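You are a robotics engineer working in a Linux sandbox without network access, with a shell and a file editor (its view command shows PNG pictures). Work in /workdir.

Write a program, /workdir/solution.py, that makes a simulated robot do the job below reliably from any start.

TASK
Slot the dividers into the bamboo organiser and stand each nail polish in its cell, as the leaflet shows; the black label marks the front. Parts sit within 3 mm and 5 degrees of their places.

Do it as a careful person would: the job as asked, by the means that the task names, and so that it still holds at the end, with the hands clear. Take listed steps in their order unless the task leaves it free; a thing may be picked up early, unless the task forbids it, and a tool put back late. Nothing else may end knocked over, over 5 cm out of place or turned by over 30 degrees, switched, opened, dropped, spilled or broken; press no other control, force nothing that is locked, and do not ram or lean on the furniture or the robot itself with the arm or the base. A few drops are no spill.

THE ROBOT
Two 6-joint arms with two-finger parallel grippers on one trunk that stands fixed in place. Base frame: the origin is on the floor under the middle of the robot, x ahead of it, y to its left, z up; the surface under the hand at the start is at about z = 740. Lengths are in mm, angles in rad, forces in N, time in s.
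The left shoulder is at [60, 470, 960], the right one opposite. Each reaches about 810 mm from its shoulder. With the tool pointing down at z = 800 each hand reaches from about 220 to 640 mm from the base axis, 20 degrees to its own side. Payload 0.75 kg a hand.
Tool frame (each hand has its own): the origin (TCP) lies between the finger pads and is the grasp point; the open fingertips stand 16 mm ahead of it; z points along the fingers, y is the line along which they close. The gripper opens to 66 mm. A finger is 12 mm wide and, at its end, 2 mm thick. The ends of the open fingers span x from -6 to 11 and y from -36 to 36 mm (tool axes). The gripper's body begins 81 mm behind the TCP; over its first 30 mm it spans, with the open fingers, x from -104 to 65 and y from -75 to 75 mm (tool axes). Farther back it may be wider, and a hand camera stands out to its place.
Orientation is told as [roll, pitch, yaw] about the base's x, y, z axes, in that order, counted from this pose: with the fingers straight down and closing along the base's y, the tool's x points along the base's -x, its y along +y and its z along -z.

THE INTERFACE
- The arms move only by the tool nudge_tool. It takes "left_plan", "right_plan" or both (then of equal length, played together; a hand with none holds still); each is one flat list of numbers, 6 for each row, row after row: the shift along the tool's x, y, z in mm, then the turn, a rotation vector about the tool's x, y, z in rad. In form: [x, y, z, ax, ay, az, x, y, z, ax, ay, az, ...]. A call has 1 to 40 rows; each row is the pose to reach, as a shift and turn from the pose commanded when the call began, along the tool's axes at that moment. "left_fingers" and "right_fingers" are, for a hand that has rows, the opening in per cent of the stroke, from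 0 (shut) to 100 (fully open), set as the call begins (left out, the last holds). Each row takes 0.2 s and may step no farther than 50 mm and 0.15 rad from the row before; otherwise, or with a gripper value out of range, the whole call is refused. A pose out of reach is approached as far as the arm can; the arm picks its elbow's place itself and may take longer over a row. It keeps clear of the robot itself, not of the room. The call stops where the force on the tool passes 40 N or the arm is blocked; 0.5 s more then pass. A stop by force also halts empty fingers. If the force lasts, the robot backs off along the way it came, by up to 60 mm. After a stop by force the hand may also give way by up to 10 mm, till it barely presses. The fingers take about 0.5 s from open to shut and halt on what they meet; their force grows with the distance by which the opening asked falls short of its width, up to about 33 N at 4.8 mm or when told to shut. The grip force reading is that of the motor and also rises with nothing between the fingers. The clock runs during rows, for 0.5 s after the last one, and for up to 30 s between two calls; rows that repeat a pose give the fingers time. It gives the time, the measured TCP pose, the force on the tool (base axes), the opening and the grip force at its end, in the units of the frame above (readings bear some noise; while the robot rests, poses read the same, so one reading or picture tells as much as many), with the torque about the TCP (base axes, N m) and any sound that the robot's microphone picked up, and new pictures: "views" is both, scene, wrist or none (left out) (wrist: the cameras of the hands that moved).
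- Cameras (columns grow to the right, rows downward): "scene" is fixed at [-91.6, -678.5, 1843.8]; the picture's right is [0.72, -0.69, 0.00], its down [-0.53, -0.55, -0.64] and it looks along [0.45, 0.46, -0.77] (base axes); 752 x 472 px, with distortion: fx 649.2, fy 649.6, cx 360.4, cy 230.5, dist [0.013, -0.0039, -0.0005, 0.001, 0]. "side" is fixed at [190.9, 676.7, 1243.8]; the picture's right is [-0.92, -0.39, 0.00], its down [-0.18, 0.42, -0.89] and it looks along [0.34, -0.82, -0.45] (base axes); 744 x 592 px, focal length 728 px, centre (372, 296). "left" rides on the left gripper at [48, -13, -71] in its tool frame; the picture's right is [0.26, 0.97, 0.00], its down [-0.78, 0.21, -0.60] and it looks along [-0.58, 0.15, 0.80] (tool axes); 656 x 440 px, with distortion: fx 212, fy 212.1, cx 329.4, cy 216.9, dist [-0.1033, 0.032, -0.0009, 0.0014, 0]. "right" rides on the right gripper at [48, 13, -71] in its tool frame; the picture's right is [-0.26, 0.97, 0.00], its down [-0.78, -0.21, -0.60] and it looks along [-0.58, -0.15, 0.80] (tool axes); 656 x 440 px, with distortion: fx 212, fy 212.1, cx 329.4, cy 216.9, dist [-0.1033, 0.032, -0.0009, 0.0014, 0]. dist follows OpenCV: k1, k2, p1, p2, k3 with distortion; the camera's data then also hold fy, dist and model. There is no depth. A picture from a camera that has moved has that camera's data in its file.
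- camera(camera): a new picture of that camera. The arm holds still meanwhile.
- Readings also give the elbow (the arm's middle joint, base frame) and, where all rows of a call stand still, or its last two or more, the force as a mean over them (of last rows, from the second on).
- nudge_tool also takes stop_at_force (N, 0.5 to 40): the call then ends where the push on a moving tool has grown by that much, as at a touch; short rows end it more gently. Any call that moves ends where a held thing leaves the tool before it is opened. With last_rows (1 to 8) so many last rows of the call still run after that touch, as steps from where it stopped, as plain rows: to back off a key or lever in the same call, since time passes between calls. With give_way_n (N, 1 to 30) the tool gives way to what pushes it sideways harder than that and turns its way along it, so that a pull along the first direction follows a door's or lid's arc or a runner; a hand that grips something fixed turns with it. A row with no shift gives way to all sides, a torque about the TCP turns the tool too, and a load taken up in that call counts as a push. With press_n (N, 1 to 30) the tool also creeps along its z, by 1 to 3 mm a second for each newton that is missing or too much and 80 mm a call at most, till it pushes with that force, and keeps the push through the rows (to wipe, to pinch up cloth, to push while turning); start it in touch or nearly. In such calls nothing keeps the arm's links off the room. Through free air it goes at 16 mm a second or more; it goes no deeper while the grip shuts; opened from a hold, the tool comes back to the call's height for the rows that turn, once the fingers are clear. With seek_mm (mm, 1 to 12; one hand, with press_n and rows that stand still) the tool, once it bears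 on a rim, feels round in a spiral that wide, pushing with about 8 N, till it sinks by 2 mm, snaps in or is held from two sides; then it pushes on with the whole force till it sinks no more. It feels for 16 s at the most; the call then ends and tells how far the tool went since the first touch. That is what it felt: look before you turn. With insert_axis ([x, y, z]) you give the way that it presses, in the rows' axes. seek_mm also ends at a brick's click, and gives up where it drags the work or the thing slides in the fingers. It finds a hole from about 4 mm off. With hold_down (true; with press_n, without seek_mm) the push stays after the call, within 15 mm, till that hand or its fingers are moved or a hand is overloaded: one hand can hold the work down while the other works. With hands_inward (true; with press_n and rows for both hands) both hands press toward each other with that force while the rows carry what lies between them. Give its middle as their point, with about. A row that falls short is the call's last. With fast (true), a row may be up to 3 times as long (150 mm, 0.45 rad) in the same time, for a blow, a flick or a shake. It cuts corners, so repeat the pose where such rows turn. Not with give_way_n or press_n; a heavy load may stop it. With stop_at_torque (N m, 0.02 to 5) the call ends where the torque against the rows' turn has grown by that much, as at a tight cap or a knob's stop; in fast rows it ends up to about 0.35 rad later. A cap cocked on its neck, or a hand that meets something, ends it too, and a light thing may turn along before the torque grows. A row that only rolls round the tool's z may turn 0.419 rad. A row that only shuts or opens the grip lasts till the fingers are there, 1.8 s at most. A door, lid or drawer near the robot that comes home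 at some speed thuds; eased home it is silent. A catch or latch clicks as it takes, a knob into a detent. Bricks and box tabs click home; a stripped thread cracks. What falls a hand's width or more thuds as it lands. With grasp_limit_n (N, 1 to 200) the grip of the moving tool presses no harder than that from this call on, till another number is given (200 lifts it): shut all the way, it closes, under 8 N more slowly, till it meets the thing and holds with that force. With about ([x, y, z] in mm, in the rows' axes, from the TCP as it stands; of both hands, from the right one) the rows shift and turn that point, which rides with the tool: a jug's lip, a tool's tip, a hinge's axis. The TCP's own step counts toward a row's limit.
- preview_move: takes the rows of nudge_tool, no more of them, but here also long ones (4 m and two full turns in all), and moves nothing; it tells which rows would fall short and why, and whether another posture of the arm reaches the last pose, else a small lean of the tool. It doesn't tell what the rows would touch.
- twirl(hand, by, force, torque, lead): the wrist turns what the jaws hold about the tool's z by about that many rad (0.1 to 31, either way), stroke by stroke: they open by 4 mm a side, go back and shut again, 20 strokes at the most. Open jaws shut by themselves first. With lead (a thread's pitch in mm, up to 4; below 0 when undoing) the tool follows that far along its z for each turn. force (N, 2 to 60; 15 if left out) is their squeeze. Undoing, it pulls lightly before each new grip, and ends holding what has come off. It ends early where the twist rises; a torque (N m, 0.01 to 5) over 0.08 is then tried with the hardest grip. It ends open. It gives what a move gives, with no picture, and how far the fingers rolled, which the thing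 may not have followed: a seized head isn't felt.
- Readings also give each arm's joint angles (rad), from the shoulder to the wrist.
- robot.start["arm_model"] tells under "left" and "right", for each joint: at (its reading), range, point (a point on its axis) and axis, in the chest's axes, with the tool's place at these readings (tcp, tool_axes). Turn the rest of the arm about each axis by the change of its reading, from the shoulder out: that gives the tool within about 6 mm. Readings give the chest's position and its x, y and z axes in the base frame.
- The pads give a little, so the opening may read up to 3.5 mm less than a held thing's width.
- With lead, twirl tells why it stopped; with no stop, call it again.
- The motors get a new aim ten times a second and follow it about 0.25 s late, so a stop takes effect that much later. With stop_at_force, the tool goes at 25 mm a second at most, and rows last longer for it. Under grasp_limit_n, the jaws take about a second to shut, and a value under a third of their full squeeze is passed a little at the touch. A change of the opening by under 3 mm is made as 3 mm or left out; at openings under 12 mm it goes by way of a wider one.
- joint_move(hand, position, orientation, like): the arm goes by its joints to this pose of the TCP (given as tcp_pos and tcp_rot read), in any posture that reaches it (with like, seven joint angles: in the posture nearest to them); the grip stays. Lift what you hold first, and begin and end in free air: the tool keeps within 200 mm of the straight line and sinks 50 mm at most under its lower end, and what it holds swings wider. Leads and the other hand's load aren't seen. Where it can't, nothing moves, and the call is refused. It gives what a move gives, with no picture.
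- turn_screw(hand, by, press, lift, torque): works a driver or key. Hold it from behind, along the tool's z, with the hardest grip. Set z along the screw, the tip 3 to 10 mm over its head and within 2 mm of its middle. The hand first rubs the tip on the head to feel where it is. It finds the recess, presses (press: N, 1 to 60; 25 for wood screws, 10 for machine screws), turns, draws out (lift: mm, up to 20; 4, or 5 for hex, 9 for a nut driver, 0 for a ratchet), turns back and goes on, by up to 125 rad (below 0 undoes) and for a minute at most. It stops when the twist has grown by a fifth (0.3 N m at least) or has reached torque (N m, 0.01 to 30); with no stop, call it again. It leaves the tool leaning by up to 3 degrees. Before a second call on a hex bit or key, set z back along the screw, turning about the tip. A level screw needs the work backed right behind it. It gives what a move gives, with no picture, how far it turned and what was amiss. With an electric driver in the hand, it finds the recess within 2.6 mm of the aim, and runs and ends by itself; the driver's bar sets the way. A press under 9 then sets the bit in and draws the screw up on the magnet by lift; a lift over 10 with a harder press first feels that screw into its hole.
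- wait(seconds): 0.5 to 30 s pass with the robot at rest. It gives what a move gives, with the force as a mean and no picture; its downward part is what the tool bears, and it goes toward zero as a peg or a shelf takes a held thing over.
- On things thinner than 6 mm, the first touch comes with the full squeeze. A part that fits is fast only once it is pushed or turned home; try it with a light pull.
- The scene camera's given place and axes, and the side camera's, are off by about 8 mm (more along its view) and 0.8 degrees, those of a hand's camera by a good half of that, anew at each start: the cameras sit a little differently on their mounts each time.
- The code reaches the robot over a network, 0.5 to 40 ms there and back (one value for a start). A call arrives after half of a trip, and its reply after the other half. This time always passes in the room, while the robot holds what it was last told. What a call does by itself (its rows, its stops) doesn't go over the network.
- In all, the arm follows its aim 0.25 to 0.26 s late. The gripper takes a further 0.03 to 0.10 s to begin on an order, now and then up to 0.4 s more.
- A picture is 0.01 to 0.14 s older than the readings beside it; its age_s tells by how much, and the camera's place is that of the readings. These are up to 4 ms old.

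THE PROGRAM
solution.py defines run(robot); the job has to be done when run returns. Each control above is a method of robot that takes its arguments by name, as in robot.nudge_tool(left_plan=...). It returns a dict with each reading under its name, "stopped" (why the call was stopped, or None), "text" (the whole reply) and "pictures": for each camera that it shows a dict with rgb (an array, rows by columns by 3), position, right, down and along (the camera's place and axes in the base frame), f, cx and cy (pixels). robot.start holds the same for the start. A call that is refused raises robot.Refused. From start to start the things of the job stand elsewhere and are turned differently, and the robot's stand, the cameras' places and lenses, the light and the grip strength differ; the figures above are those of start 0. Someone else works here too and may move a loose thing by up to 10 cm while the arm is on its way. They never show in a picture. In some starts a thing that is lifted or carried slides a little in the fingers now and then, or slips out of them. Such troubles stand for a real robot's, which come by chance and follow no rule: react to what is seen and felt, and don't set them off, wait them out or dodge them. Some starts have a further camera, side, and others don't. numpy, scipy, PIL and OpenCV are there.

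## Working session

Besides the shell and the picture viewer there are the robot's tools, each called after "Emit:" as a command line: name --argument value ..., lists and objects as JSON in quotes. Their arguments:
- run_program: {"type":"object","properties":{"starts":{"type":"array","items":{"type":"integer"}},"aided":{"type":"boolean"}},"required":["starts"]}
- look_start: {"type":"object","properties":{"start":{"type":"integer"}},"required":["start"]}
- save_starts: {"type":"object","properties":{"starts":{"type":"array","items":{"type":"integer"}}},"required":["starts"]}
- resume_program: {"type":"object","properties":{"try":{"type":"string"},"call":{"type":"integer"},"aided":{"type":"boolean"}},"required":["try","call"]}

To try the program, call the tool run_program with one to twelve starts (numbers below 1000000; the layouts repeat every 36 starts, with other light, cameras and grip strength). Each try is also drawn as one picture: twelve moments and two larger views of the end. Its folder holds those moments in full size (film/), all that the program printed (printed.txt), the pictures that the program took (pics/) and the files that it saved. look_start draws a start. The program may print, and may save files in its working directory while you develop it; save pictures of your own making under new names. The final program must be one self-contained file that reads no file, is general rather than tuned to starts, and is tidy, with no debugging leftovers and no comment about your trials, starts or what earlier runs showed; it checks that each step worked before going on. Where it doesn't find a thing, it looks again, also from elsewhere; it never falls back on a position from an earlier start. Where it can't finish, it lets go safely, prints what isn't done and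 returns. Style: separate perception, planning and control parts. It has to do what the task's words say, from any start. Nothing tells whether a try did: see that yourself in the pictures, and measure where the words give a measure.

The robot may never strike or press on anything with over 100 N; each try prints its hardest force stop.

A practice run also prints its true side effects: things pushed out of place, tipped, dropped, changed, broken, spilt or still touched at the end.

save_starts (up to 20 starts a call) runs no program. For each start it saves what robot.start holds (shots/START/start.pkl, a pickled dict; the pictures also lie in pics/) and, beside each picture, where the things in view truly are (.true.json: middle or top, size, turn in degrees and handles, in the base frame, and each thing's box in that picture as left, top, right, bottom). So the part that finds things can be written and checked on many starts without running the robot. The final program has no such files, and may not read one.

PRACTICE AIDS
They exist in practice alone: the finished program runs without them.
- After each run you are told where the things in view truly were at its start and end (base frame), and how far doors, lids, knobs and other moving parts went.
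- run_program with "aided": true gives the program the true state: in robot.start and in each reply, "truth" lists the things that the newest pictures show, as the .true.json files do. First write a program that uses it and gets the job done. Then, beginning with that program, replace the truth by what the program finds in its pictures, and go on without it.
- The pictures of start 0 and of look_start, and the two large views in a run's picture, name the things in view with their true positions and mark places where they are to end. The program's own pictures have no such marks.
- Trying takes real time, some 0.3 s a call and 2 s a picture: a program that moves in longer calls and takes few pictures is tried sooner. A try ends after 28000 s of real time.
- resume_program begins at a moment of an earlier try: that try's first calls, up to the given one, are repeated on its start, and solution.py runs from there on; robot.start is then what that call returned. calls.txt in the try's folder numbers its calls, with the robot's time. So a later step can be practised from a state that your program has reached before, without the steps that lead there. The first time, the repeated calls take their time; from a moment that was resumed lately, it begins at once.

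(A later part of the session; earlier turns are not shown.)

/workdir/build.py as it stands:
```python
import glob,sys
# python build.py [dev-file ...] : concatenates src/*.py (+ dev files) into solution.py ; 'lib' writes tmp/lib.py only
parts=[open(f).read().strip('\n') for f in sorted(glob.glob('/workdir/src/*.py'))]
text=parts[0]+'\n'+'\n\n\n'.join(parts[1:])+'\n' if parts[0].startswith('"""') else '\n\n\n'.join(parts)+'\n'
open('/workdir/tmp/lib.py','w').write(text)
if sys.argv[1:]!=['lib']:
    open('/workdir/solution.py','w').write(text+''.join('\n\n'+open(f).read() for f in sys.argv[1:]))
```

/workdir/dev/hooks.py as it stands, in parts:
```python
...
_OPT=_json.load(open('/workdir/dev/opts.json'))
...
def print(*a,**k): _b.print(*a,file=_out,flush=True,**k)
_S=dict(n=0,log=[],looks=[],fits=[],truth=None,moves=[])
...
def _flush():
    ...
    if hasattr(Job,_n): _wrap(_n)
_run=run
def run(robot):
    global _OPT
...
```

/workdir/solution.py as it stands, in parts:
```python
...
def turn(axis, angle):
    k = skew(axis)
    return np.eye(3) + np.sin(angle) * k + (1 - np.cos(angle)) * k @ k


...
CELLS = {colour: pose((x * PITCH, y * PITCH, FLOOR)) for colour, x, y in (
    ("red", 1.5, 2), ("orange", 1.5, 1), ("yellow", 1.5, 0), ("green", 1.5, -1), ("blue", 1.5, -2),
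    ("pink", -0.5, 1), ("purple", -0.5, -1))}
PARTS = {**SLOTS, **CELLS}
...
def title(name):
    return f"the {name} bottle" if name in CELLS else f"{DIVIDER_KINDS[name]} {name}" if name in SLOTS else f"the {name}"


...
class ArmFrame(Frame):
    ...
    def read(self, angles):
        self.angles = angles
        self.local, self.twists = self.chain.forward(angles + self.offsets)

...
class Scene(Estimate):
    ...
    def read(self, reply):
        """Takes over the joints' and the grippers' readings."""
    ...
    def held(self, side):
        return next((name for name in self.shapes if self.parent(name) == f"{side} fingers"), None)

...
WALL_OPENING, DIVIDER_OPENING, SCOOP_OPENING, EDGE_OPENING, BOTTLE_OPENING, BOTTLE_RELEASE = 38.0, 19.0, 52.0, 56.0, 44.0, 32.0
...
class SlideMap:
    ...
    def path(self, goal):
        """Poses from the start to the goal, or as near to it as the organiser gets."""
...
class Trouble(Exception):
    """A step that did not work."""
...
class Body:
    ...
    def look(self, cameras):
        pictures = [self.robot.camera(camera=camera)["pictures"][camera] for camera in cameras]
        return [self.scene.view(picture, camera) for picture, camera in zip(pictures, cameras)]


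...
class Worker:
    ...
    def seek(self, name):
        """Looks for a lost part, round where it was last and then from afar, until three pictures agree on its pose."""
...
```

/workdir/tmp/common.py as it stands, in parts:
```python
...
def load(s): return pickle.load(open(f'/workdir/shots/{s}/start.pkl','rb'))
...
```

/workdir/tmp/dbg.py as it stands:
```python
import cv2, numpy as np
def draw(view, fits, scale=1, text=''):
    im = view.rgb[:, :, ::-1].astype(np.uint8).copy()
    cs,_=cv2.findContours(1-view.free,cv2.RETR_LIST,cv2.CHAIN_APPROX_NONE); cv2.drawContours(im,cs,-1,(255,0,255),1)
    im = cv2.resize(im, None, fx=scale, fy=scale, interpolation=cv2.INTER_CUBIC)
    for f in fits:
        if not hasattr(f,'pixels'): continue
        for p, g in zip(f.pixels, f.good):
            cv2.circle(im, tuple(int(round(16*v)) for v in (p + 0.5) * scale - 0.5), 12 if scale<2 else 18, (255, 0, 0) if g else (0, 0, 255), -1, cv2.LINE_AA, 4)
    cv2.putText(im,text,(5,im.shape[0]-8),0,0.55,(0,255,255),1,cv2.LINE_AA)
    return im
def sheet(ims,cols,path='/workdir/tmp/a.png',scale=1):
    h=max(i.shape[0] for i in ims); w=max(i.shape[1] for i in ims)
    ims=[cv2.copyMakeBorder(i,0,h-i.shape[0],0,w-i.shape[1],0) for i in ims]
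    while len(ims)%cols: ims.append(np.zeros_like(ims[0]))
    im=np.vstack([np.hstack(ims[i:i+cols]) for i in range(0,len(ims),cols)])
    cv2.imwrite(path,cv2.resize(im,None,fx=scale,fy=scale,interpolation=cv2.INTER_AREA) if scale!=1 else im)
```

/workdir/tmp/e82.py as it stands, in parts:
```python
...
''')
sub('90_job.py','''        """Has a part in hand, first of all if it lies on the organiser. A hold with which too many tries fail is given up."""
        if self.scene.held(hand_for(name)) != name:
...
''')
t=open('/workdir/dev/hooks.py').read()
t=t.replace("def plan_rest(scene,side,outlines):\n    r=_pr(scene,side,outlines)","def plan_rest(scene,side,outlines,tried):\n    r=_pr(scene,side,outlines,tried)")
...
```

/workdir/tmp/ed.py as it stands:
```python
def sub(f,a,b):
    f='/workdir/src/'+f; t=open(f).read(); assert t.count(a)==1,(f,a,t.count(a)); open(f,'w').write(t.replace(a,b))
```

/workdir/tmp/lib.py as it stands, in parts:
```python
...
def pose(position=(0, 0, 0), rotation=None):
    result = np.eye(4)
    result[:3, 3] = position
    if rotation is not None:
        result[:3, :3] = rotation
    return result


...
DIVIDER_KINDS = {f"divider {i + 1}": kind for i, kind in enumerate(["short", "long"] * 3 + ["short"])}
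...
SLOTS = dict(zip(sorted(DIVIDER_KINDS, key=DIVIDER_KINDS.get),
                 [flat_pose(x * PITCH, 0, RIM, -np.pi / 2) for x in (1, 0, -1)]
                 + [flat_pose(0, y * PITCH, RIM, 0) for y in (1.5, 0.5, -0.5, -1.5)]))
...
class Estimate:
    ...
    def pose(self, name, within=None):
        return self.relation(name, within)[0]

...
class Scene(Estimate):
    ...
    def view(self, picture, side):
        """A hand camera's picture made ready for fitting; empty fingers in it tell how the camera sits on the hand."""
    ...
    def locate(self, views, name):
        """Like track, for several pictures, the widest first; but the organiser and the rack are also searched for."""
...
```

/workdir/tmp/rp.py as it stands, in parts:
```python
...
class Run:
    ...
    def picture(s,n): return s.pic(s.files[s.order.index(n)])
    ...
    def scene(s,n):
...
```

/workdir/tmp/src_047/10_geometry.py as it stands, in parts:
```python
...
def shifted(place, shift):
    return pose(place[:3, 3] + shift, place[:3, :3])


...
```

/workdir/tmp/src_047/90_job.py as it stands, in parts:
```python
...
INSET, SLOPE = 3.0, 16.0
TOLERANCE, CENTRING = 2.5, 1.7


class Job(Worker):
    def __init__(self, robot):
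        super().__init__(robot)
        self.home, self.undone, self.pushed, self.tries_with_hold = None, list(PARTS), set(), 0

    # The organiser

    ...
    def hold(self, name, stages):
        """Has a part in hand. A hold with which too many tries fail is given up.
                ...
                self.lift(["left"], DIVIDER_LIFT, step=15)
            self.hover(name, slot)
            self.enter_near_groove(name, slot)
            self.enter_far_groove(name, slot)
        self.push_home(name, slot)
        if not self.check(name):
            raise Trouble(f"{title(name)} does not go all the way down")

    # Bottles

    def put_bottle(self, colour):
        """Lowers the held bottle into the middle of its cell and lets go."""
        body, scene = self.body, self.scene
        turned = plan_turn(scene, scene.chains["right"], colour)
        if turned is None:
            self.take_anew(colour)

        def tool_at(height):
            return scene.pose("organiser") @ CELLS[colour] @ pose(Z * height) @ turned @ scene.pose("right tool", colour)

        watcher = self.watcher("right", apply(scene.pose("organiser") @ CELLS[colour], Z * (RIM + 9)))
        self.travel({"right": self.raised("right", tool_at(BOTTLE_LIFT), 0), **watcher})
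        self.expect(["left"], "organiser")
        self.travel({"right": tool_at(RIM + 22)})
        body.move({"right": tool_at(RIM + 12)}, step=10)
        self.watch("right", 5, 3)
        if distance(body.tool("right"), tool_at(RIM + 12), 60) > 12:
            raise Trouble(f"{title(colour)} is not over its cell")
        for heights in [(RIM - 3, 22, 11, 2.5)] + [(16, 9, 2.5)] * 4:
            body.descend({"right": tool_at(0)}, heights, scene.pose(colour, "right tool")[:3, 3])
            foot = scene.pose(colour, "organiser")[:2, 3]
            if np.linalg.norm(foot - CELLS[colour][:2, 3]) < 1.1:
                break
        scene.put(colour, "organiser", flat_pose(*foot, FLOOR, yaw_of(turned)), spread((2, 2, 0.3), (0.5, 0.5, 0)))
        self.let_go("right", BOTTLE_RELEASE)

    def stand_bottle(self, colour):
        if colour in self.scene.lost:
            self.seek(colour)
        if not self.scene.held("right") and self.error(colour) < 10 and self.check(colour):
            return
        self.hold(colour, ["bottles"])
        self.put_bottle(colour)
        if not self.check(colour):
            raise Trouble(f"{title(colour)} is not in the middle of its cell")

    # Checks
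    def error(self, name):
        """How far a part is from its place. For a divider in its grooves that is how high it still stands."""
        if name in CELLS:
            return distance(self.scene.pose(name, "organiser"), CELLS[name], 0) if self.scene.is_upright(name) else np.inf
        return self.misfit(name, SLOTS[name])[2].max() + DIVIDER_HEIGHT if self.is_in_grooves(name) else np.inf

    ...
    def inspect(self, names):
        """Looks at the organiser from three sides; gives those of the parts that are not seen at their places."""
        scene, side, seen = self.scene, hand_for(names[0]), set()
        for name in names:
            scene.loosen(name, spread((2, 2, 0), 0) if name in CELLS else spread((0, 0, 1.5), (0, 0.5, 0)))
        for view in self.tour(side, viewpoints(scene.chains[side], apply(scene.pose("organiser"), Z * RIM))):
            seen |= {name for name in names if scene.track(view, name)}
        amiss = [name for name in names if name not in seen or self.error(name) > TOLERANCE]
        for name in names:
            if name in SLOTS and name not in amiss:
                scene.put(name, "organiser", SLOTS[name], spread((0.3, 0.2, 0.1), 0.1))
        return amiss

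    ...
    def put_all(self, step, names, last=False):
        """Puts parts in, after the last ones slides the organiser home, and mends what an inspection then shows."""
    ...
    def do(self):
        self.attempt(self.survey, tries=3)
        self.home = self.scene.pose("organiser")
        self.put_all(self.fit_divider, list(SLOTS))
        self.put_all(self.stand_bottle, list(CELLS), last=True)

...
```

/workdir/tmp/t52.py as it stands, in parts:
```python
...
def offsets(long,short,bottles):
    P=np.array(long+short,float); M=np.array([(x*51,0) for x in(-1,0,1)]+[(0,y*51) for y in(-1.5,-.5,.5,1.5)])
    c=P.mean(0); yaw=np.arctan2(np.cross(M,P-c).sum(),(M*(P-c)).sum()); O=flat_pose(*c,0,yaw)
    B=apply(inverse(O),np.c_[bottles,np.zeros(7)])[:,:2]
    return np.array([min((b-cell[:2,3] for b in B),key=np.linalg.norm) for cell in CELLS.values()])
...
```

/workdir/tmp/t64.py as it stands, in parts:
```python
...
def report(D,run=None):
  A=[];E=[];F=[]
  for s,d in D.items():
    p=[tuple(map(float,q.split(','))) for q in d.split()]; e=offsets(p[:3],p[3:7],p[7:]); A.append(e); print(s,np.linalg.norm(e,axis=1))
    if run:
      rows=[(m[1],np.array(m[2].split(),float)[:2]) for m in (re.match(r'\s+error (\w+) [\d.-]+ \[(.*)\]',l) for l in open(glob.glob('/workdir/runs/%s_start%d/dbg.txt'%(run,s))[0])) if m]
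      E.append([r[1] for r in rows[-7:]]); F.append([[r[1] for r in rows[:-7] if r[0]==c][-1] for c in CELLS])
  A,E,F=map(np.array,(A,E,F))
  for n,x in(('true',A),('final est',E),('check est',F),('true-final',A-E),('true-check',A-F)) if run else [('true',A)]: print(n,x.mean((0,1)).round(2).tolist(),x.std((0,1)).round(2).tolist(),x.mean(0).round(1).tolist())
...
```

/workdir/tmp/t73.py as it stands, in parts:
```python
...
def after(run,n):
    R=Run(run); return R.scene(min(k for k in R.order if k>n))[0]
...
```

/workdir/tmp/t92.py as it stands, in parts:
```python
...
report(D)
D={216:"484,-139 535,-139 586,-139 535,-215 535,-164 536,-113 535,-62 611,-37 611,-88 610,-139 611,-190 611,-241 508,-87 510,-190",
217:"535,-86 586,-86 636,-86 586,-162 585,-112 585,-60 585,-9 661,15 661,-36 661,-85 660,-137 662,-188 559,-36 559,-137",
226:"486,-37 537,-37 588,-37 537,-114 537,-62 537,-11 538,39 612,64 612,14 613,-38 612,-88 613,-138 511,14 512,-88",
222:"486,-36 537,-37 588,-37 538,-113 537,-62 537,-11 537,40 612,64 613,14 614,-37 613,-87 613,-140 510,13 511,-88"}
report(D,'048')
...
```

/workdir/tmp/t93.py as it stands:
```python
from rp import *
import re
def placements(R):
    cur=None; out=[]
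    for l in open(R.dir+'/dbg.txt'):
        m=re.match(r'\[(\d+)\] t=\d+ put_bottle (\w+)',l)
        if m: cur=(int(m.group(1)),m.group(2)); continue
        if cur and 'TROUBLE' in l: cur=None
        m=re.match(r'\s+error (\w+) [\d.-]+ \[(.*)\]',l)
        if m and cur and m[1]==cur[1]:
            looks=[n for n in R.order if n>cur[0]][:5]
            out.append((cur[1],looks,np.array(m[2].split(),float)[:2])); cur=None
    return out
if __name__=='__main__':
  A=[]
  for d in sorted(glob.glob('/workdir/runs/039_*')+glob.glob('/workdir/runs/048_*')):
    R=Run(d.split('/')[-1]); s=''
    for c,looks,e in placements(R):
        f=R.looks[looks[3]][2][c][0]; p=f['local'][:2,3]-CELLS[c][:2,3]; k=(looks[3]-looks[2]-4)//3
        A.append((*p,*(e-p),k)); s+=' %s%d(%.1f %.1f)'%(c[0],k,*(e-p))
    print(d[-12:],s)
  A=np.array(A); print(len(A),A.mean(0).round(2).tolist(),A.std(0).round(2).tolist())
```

```bash
cd /workdir && wc -l solution.py && cat tmp/t52.py | cut -c1-200 | head -30 && cat > tmp/t94.py <<'E'
from rp import *
import re,os
def org_frame(T):
    L=[t for t in T if t['name'].startswith('long')]; S=[t for t in T if t['name'].startswith('short')]; O=[t for t in T if 'organiser' in t['name']]
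    if len(L)!=3 or len(S)!=4 or not O: return None
    o=np.array(O[0]['centre'][:2]); yaw=np.radians(O[0]['yaw']+90)
    R=turn(Z,yaw)[:2,:2]; P=np.array([t['centre'][:2] for t in L+S+O]); M=(P-o)@R
    Q=np.vstack([np.c_[np.round(M[:3,0]/51)*51,np.zeros(3)],np.c_[np.zeros(4),np.round(M[3:7,1]/51-.5)*51+25.5],[0,0]])
    if np.abs(M-Q).max()>3: return None
    c=P.mean(0); H=(P-c); a=np.arctan2((Q[:,0]*H[:,1]-Q[:,1]*H[:,0]).sum(),(Q*H).sum())
    return c,a
def offs(T):
    f=org_frame(T)
    if f is None: return {}
    out={}
    for t in T:
        if 'bottle' in t['name'] and abs(t['centre'][2]-785)<1.5:
            p=(np.array(t['centre'][:2])-f[0])@turn(Z,f[1])[:2,:2]
            for c in CELLS:
                if np.linalg.norm(p-CELLS[c][:2,3])<6: out[c]=p-CELLS[c][:2,3]
    return out
if __name__=='__main__':
  A=[]
  for d in sorted(glob.glob('/workdir/runs/04*')):
    if not os.path.exists(d+'/log.pkl'): continue
    log=pickle.load(open(d+'/log.pkl','rb'))['log']
    if not any(l[2].get('truth') for l in log): continue
    txt=open(d+'/dbg.txt').read(); sl=[int(m[1]) for m in re.finditer(r'\[(\d+)\] t=\d+ slide',txt)]; pb=[int(m[1]) for m in re.finditer(r'\[(\d+)\] t=\d+ put_bottle',txt)]
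    if not pb or sl[-1]<pb[-1]: continue
    before={};after={}
    for i,l in enumerate(log):
        if l[0]!='camera' or i<pb[0]: continue
        o=offs(l[2].get('truth') or [])
        if i<sl[-1]+3: before.update(o)
        elif i>len(log)-8: after.update(o)
    D=[(*before[c],*after[c]) for c in before if c in after]
    if D: D=np.array(D); A+=list(D); print(d[-12:],len(D),D.mean(0).round(2))
  A=np.array(A); print(len(A),A.mean(0),A.std(0),(A[:,2:]-A[:,:2]).mean(0),(A[:,2:]-A[:,:2]).std(0))
E
cd tmp && python t94.py
```

```text
2449 solution.py
# bottle offsets: estimated at first check, at final inspection, and true (rounded truth pasted from the replies)
import re,glob,sys,numpy as np
sys.path.insert(0,'/workdir/tmp')
from lib import *
np.set_printoptions(precision=1,suppress=True,linewidth=200)
def offsets(long,short,bottles):
    P=np.array(long+short,float); M=np.array([(x*51,0) for x in(-1,0,1)]+[(0,y*51) for y in(-1.5,-.5,.5,1.5)])
    c=P.mean(0); yaw=np.arctan2(np.cross(M,P-c).sum(),(M*(P-c)).sum()); O=flat_pose(*c,0,yaw)
    B=apply(inverse(O),np.c_[bottles,np.zeros(7)])[:,:2]
    return np.array([min((b-cell[:2,3] for b in B),key=np.linalg.norm) for cell in CELLS.values()])
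if __name__=='__main__':
  D={108:([(485,-139),(536,-138),(587,-137)],[(537,-215),(536,-164),(535,-112),(535,-62)],[(611,-37),(610,-86),(612,-138),(613,-188),(613,-240),(510,-89),(511,-190)]),
  109:([(535,-88),(586,-88),(637,-88)],[(587,-164),(586,-113),(586,-62),(585,-11)],[(661,14),(662,-36),(662,-88),(662,-139),(664,-189),(561,-38),(561,-139)]),
  110:([(534,63),(585,63),(636,63)],[(586,-14),(586,38),(585,88),(585,139)],[(659,164),(662,113),(661,63),(660,13),(661,-40),(559,114),(559,12)]),
  113:([(484,-90),(535,-90),(586,-89)],[(535,-165),(534,-115),(534,-64),(534,-13)],[(610,12),(611,-38),(612,-90),(611,-140),(611,-192),(509,-39),(508,-141)]),
  121:([(533,-39),(584,-39),(635,-38)],[(585,-115),(584,-64),(584,-13),(583,38)],[(660,63),(659,13),(660,-38),(660,-89),(662,-140),(558,13),(559,-90)]),
  138:([(484,60),(535,60),(586,61)],[(536,-17),(536,35),(535,86),(535,136)],[(610,161),(611,111),(610,60),(612,10),(611,-41),(510,111),(509,9)])}
  A=[];E=[];F=[]
  for s,d in D.items():
    e=offsets(*d); A.append(e)
    rows=[(m[1],np.array(m[2].split(),float)[:2]) for m in (re.match(r'\s+error (\w+) [\d.-]+ \[(.*)\]',l) for l in open(glob.glob('/workdir/runs/035_start%d/dbg.txt'%s)[0])) if m]
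    E.append([r[1] for r in rows[-7:]]); F.append([[r[1] for r in rows[:-7] if r[0]==c][-1] for c in CELLS])
    print(s,np.linalg.norm(e,axis=1))
  A,E,F=map(np.array,(A,E,F))
  for n,x in(('true',A),('final est',E),('check est',F),('true-final',A-E),('true-check',A-F)): print(n,x.mean((0,1)).round(2).tolist(),x.std((0,1)).round(2).tolist(),x.mean(0).round(1).tolist())
048_start216 7 [-0.79 -0.38 -0.77 -0.04]
048_start217 7 [-1.   -0.52 -1.   -0.61]
048_start222 7 [-1.08 -1.23 -0.89 -0.73]
048_start226 7 [-0.71 -0.34 -0.91  0.05]
28 [-0.9  -0.62 -0.89 -0.33] [0.68 0.74 0.69 0.69] [0.   0.29] [0.5  0.46]
```

```bash
cd /workdir/tmp && python - <<'E'
from ed import *
sub('90_job.py','''TOLERANCE, CENTRING = 2.5, 1.7
''','''TOLERANCE, CENTRING, STANDING_PROUD = 2.5, 1.7, 4.0
''')
sub('90_job.py','''        amiss = [name for name in names if name not in seen or self.error(name) > TOLERANCE]
''','''        limit = TOLERANCE if names[0] in CELLS else STANDING_PROUD
        amiss = [name for name in names if name not in seen or self.error(name) > limit]
''')
sub('90_job.py','''        self.put_all(self.fit_divider, list(SLOTS))
''','''        for kind in ("long", "short"):
            self.put_all(self.fit_divider, [name for name in SLOTS if DIVIDER_KINDS[name] == kind])
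''')
E
cd .. && python build.py lib && cat > tmp/t95.py <<'E'
# replay of the last check of each bottle against the true end offsets
import warnings; warnings.simplefilter('ignore')
from rp import *
import re,t64,t52,t93,os
D48={216:"484,-139 535,-139 586,-139 535,-215 535,-164 536,-113 535,-62 611,-37 611,-88 610,-139 611,-190 611,-241 508,-87 510,-190",
217:"535,-86 586,-86 636,-86 586,-162 585,-112 585,-60 585,-9 661,15 661,-36 661,-85 660,-137 662,-188 559,-36 559,-137",
226:"486,-37 537,-37 588,-37 537,-114 537,-62 537,-11 538,39 612,64 612,14 613,-38 612,-88 613,-138 511,14 512,-88",
222:"486,-36 537,-37 588,-37 538,-113 537,-62 537,-11 537,40 612,64 613,14 614,-37 613,-87 613,-140 510,13 511,-88"}
def cases():
    for run,D in (('039',t64.D),('048',D48)):
        for s,d in D.items():
            p=[tuple(map(float,q.split(','))) for q in d.split()]; true=dict(zip(CELLS,t52.offsets(p[:3],p[3:7],p[7:])))
            R=Run('%s_start%d'%(run,s)); last={c:(looks,e) for c,looks,e in t93.placements(R)}
            for c,(looks,e) in last.items(): yield R,c,looks,true[c],e
def check(R,c,looks,which=(0,1)):
    sc,_=R.scene(looks[3]); views=[sc.view(R.picture(n),R.looks[n][1]) for n in looks[3:5]]
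    sc.locate(views,'organiser'); sc.locate([views[i] for i in which],c)
    return sc,views,sc.pose(c,'organiser')[:2,3]-CELLS[c][:2,3]
if __name__=='__main__':
    A=[]
    for R,c,looks,true,e in cases():
        r=[check(R,c,looks,w) for w in ((0,1),(0,),(1,))]
        eyes=[r[0][0].pose(v.camera,c)[:3,3]@r[0][0].pose(c,'organiser')[:3,:3].T for v in r[0][1]]
        A.append(np.r_[true,e,r[0][2],r[1][2],r[2][2],eyes[0],eyes[1],list(CELLS).index(c)])
    A=np.array(A); np.save('/workdir/tmp/t95.npy',A)
    for n,k in (('logged',2),('both',4),('left',6),('right',8)): d=A[:,:2]-A[:,k:k+2]; print(n,d.mean(0),d.std(0),[d[A[:,-1]==i].mean(0).round(1).tolist() for i in range(7)])
    for i in range(7): print(list(CELLS)[i],A[A[:,-1]==i,10:16].mean(0).round())
E
cd tmp && time python t95.py
```

```text
logged [-0.4 -0.1] [0.5 0.6] [[-0.3, -0.7], [-0.4, -0.1], [-0.4, -0.1], [-0.6, -0.1], [-0.4, 0.0], [-0.4, -0.2], [-0.5, 0.1]]
both [-0.4 -0.1] [0.5 0.6] [[-0.2, -0.6], [-0.4, -0.1], [-0.4, -0.1], [-0.6, -0.1], [-0.4, 0.0], [-0.4, -0.2], [-0.5, 0.1]]
left [-0.5 -0.3] [0.6 0.7] [[-0.5, -0.5], [-0.6, -0.4], [-0.6, -0.0], [-0.7, -0.6], [-0.3, -0.5], [-0.3, 0.2], [-0.4, -0.2]]
right [-0.3 -0.1] [0.5 0.6] [[-0.0, -0.6], [-0.3, -0.0], [-0.2, 0.0], [-0.4, -0.1], [-0.3, 0.0], [-0.3, -0.2], [-0.4, 0.1]]
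red [ 30. 288. 226. -47. -58. 188.]
orange [ 31. 287. 228. -50. -48. 196.]
yellow [ 32. 290. 228. -50. -48. 196.]
green [ 33. 289. 228. -67. -22. 192.]
blue [ 34. 290. 227. -60. -34. 197.]
pink [ 32. 289. 227. -51. -45. 194.]
purple [ 31. 289. 229. -60. -30. 198.]
real	4m8.768s
user	7m21.270s
sys	0m1.356s
```

```bash
cd /workdir/tmp && diff ../src/90_job.py src_047/90_job.py; cat > t96.py <<'E'
from t93 import *
S=[]
for d in sorted(glob.glob('/workdir/runs/039_*')+glob.glob('/workdir/runs/048_*')):
    R=Run(d.split('/')[-1]); s=[]
    for c,looks,e in placements(R):
        f=R.looks[looks[3]][2][c][0]; p=f['local'][:2,3]-CELLS[c][:2,3]; s.append((c,e-p))
    S.append(s)
for name,gain in [('0',lambda k,again:0)]+[('%.1f'%g,lambda k,again,g=g:g) for g in (.2,.3,.4,.5,.6)]+[('1/(k+%g)'%a,lambda k,again,a=a:1/(k+a)) for a in (2,3,4)]+[('%g/%g'%(g,h),lambda k,again,g=g,h=h:h if again else g) for g,h in ((.2,.5),(.25,.6),(.3,.5))]:
    E=[];G=[]
    for s in S:
        b=np.zeros(2)
        for k,(c,r) in enumerate(s):
            E.append(r-b); G.append(k>0 and s[k-1][0]==c); b=b+gain(k,k+1<len(s) and s[k+1][0]==c)*(r-b)
    E=np.array(E);G=np.array(G); print(name,np.sqrt((E**2).mean(0)).round(2).tolist(),'retries',np.sqrt((E[G]**2).mean(0)).round(2).tolist(),G.sum())
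E
python t96.py
```

```text
8c8
< TOLERANCE, CENTRING, STANDING_PROUD = 2.5, 1.7, 4.0
---
> TOLERANCE, CENTRING = 2.5, 1.7
276,277c276
<         limit = TOLERANCE if names[0] in CELLS else STANDING_PROUD
<         amiss = [name for name in names if name not in seen or self.error(name) > limit]
---
>         amiss = [name for name in names if name not in seen or self.error(name) > TOLERANCE]
318,319c317
<         for kind in ("long", "short"):
<             self.put_all(self.fit_divider, [name for name in SLOTS if DIVIDER_KINDS[name] == kind])
---
>         self.put_all(self.fit_divider, list(SLOTS))
0 [0.64, 0.61] retries [0.67, 0.8] 12
0.2 [0.58, 0.57] retries [0.65, 0.67] 12
0.3 [0.59, 0.57] retries [0.65, 0.62] 12
0.4 [0.59, 0.57] retries [0.66, 0.57] 12
0.5 [0.61, 0.58] retries [0.67, 0.51] 12
0.6 [0.62, 0.59] retries [0.71, 0.46] 12
1/(k+2) [0.59, 0.58] retries [0.66, 0.59] 12
1/(k+3) [0.58, 0.57] retries [0.64, 0.63] 12
1/(k+4) [0.58, 0.57] retries [0.64, 0.66] 12
0.2/0.5 [0.61, 0.56] retries [0.7, 0.5] 12
0.25/0.6 [0.62, 0.56] retries [0.74, 0.46] 12
0.3/0.5 [0.6, 0.57] retries [0.69, 0.51] 12
```

```bash
cd /workdir/tmp && python - <<'E'
from ed import *
sub('90_job.py','''        self.home, self.undone, self.pushed, self.tries_with_hold = None, list(PARTS), set(), 0
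''','''        self.home, self.undone, self.pushed, self.tries_with_hold = None, list(PARTS), set(), 0
        self.drift = np.zeros(3)
''')
sub('90_job.py','''    # Bottles

''','''    # Bottles. The drift is how far beside its aim a bottle tends to come to stand, in the organiser's frame.

''')
sub('90_job.py','''            return scene.pose("organiser") @ CELLS[colour] @ pose(Z * height) @ turned @ scene.pose("right tool", colour)
''','''            bottle = shifted(CELLS[colour], Z * height - self.drift) @ turned
            return scene.pose("organiser") @ bottle @ scene.pose("right tool", colour)
''')
sub('90_job.py','''            foot = scene.pose(colour, "organiser")[:2, 3]
''','''            foot = (scene.pose(colour, "organiser")[:3, 3] + self.drift)[:2]
''')
sub('90_job.py','''        if colour in self.scene.lost:
            self.seek(colour)
        if not self.scene.held("right") and self.error(colour) < 10 and self.check(colour):
            return
        self.hold(colour, ["bottles"])
        self.put_bottle(colour)
        if not self.check(colour):
            raise Trouble(f"{title(colour)} is not in the middle of its cell")
''','''        """Puts a bottle in, and learns from where it is then seen how to aim the next time."""
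        scene = self.scene
        if colour in scene.lost:
            self.seek(colour)
        if not scene.held("right") and self.error(colour) < 10 and self.check(colour):
            return
        self.hold(colour, ["bottles"])
        self.put_bottle(colour)
        expected = scene.pose(colour, "organiser")
        centred = self.check(colour)
        surprise = (scene.pose(colour, "organiser") - expected)[:3, 3] * (1, 1, 0)
        if np.linalg.norm(surprise) < 4:
            self.drift = np.clip(self.drift + 0.4 * surprise, -2, 2)
        if not centred:
            raise Trouble(f"{title(colour)} is not in the middle of its cell")
''')
E
cd .. && grep -n "def shifted" -A4 src/10_geometry.py && grep -n "def backed" -A4 src/10_geometry.py && grep -n "def plan_turn" -A22 src/6*.py && python - <<'E'
s=open('/workdir/dev/hooks.py').read()
if '_lg2' not in s:
    s=s.replace("_run=run\n","""_lg=Job.let_go
def _lg2(self,side,opening,*a):
    if side=='right' and opening==BOTTLE_RELEASE and _OPT.get('prelook'):
        _flush(); print('[%d] prelook drift'%_S['n'],self.drift); self.body.look(['left','right'])
    return _lg(self,side,opening,*a)
Job.let_go=_lg2
_run=run
""")
    open('/workdir/dev/hooks.py','w').write(s)
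E
echo '{"prelook":1}' > dev/opts.json; python tmp/lint.py; python build.py dev/hooks.py; wc -l solution.py
```

```text
61:def shifted(place, shift):
62-    return pose(place[:3, 3] + shift, place[:3, :3])
63-
64-
65-def twist_pose(twist):
unused def run
unused arg effect place
2452 lines; longer than 120/130/140: [68, 0, 0]
2618 solution.py
```

```bash
cd /workdir && grep -n "def backed" -A4 src/*.py; grep -n "def plan_turn" -A22 src/6*.py; python - <<'E'
s=open('/workdir/dev/hooks.py').read()
if '_lg2' not in s:
    s=s.replace("_run=run\n","""_lg=Job.let_go
def _lg2(self,side,opening,*a):
    if side=='right' and opening==BOTTLE_RELEASE and _OPT.get('prelook'):
        _flush(); print('[%d] prelook drift'%_S['n'],self.drift); self.body.look(['left','right'])
    return _lg(self,side,opening,*a)
Job.let_go=_lg2
_run=run
""")
    open('/workdir/dev/hooks.py','w').write(s)
E
python build.py dev/hooks.py; grep -c _lg2 solution.py; cat dev/opts.json
```

```text
src/60_planning.py:34:def backed(tool, way):
src/60_planning.py-35-    """The tool drawn back, as nearly upward as can be without moving its fingers sideways."""
src/60_planning.py-36-    return shifted(tool, way * unit(Z - tool[:3, 1] * tool[2, 1]))
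src/60_planning.py-37-
src/60_planning.py-38-
src/60_planning.py:229:def plan_turn(scene, chain, colour):
src/60_planning.py-230-    """The turn with which the held bottle is best stood in its cell, or None if it is not held fit for that."""
src/60_planning.py-231-    held = scene.pose("right tool", colour)
src/60_planning.py-232-    costs = TURNING_COSTS + cell_costs(chain, scene.pose("organiser") @ CELLS[colour] @ TURNS @ held, scene.obstacles(colour))
src/60_planning.py-233-    return TURNS[costs.argmin()] if costs.min() < DETOUR and -0.2 < tilt_of(held) < 0.95 else None
src/60_planning.py-234-
src/60_planning.py-235-
src/60_planning.py-236-def clearance(places, half, outlines):
src/60_planning.py-237-    """The gap between a rectangle at each of these poses and the nearest of some convex outlines or the stand."""
src/60_planning.py-238-    local = np.c_[rectangle(np.eye(4), half), np.zeros(4), np.ones(4)]
src/60_planning.py-239-    corners = (places[..., None, :2, :] @ local[:, :, None])[..., 0]
src/60_planning.py-240-    gaps = [corners[..., 0].min(-1) - STAND_FRONT + 22]
src/60_planning.py-241-    for outline in outlines:
src/60_planning.py-242-        sides = unit(np.roll(outline, 1, 0) - outline)
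src/60_planning.py-243-        normals = np.broadcast_to(sides[:, ::-1] * (1, -1), places.shape[:-2] + outline.shape)
src/60_planning.py-244-        axes = np.concatenate([places[..., :2, :2], np.swapaxes(normals, -1, -2)], -1)
src/60_planning.py-245-        own, other = corners @ axes, outline @ axes
src/60_planning.py-246-        gaps.append(np.maximum(own.min(-2) - other.max(-2), other.min(-2) - own.max(-2)).max(-1))
src/60_planning.py-247-    return np.min(gaps, axis=0)
src/60_planning.py-248-
src/60_planning.py-249-
src/60_planning.py-250-def table_rests(chain, name, held, points, outlines):
src/60_planning.py-251-    """Poses of a held part on free spots of the table, with their costs: upright, else lying, else as it hangs."""
2
{"prelook":1}
```

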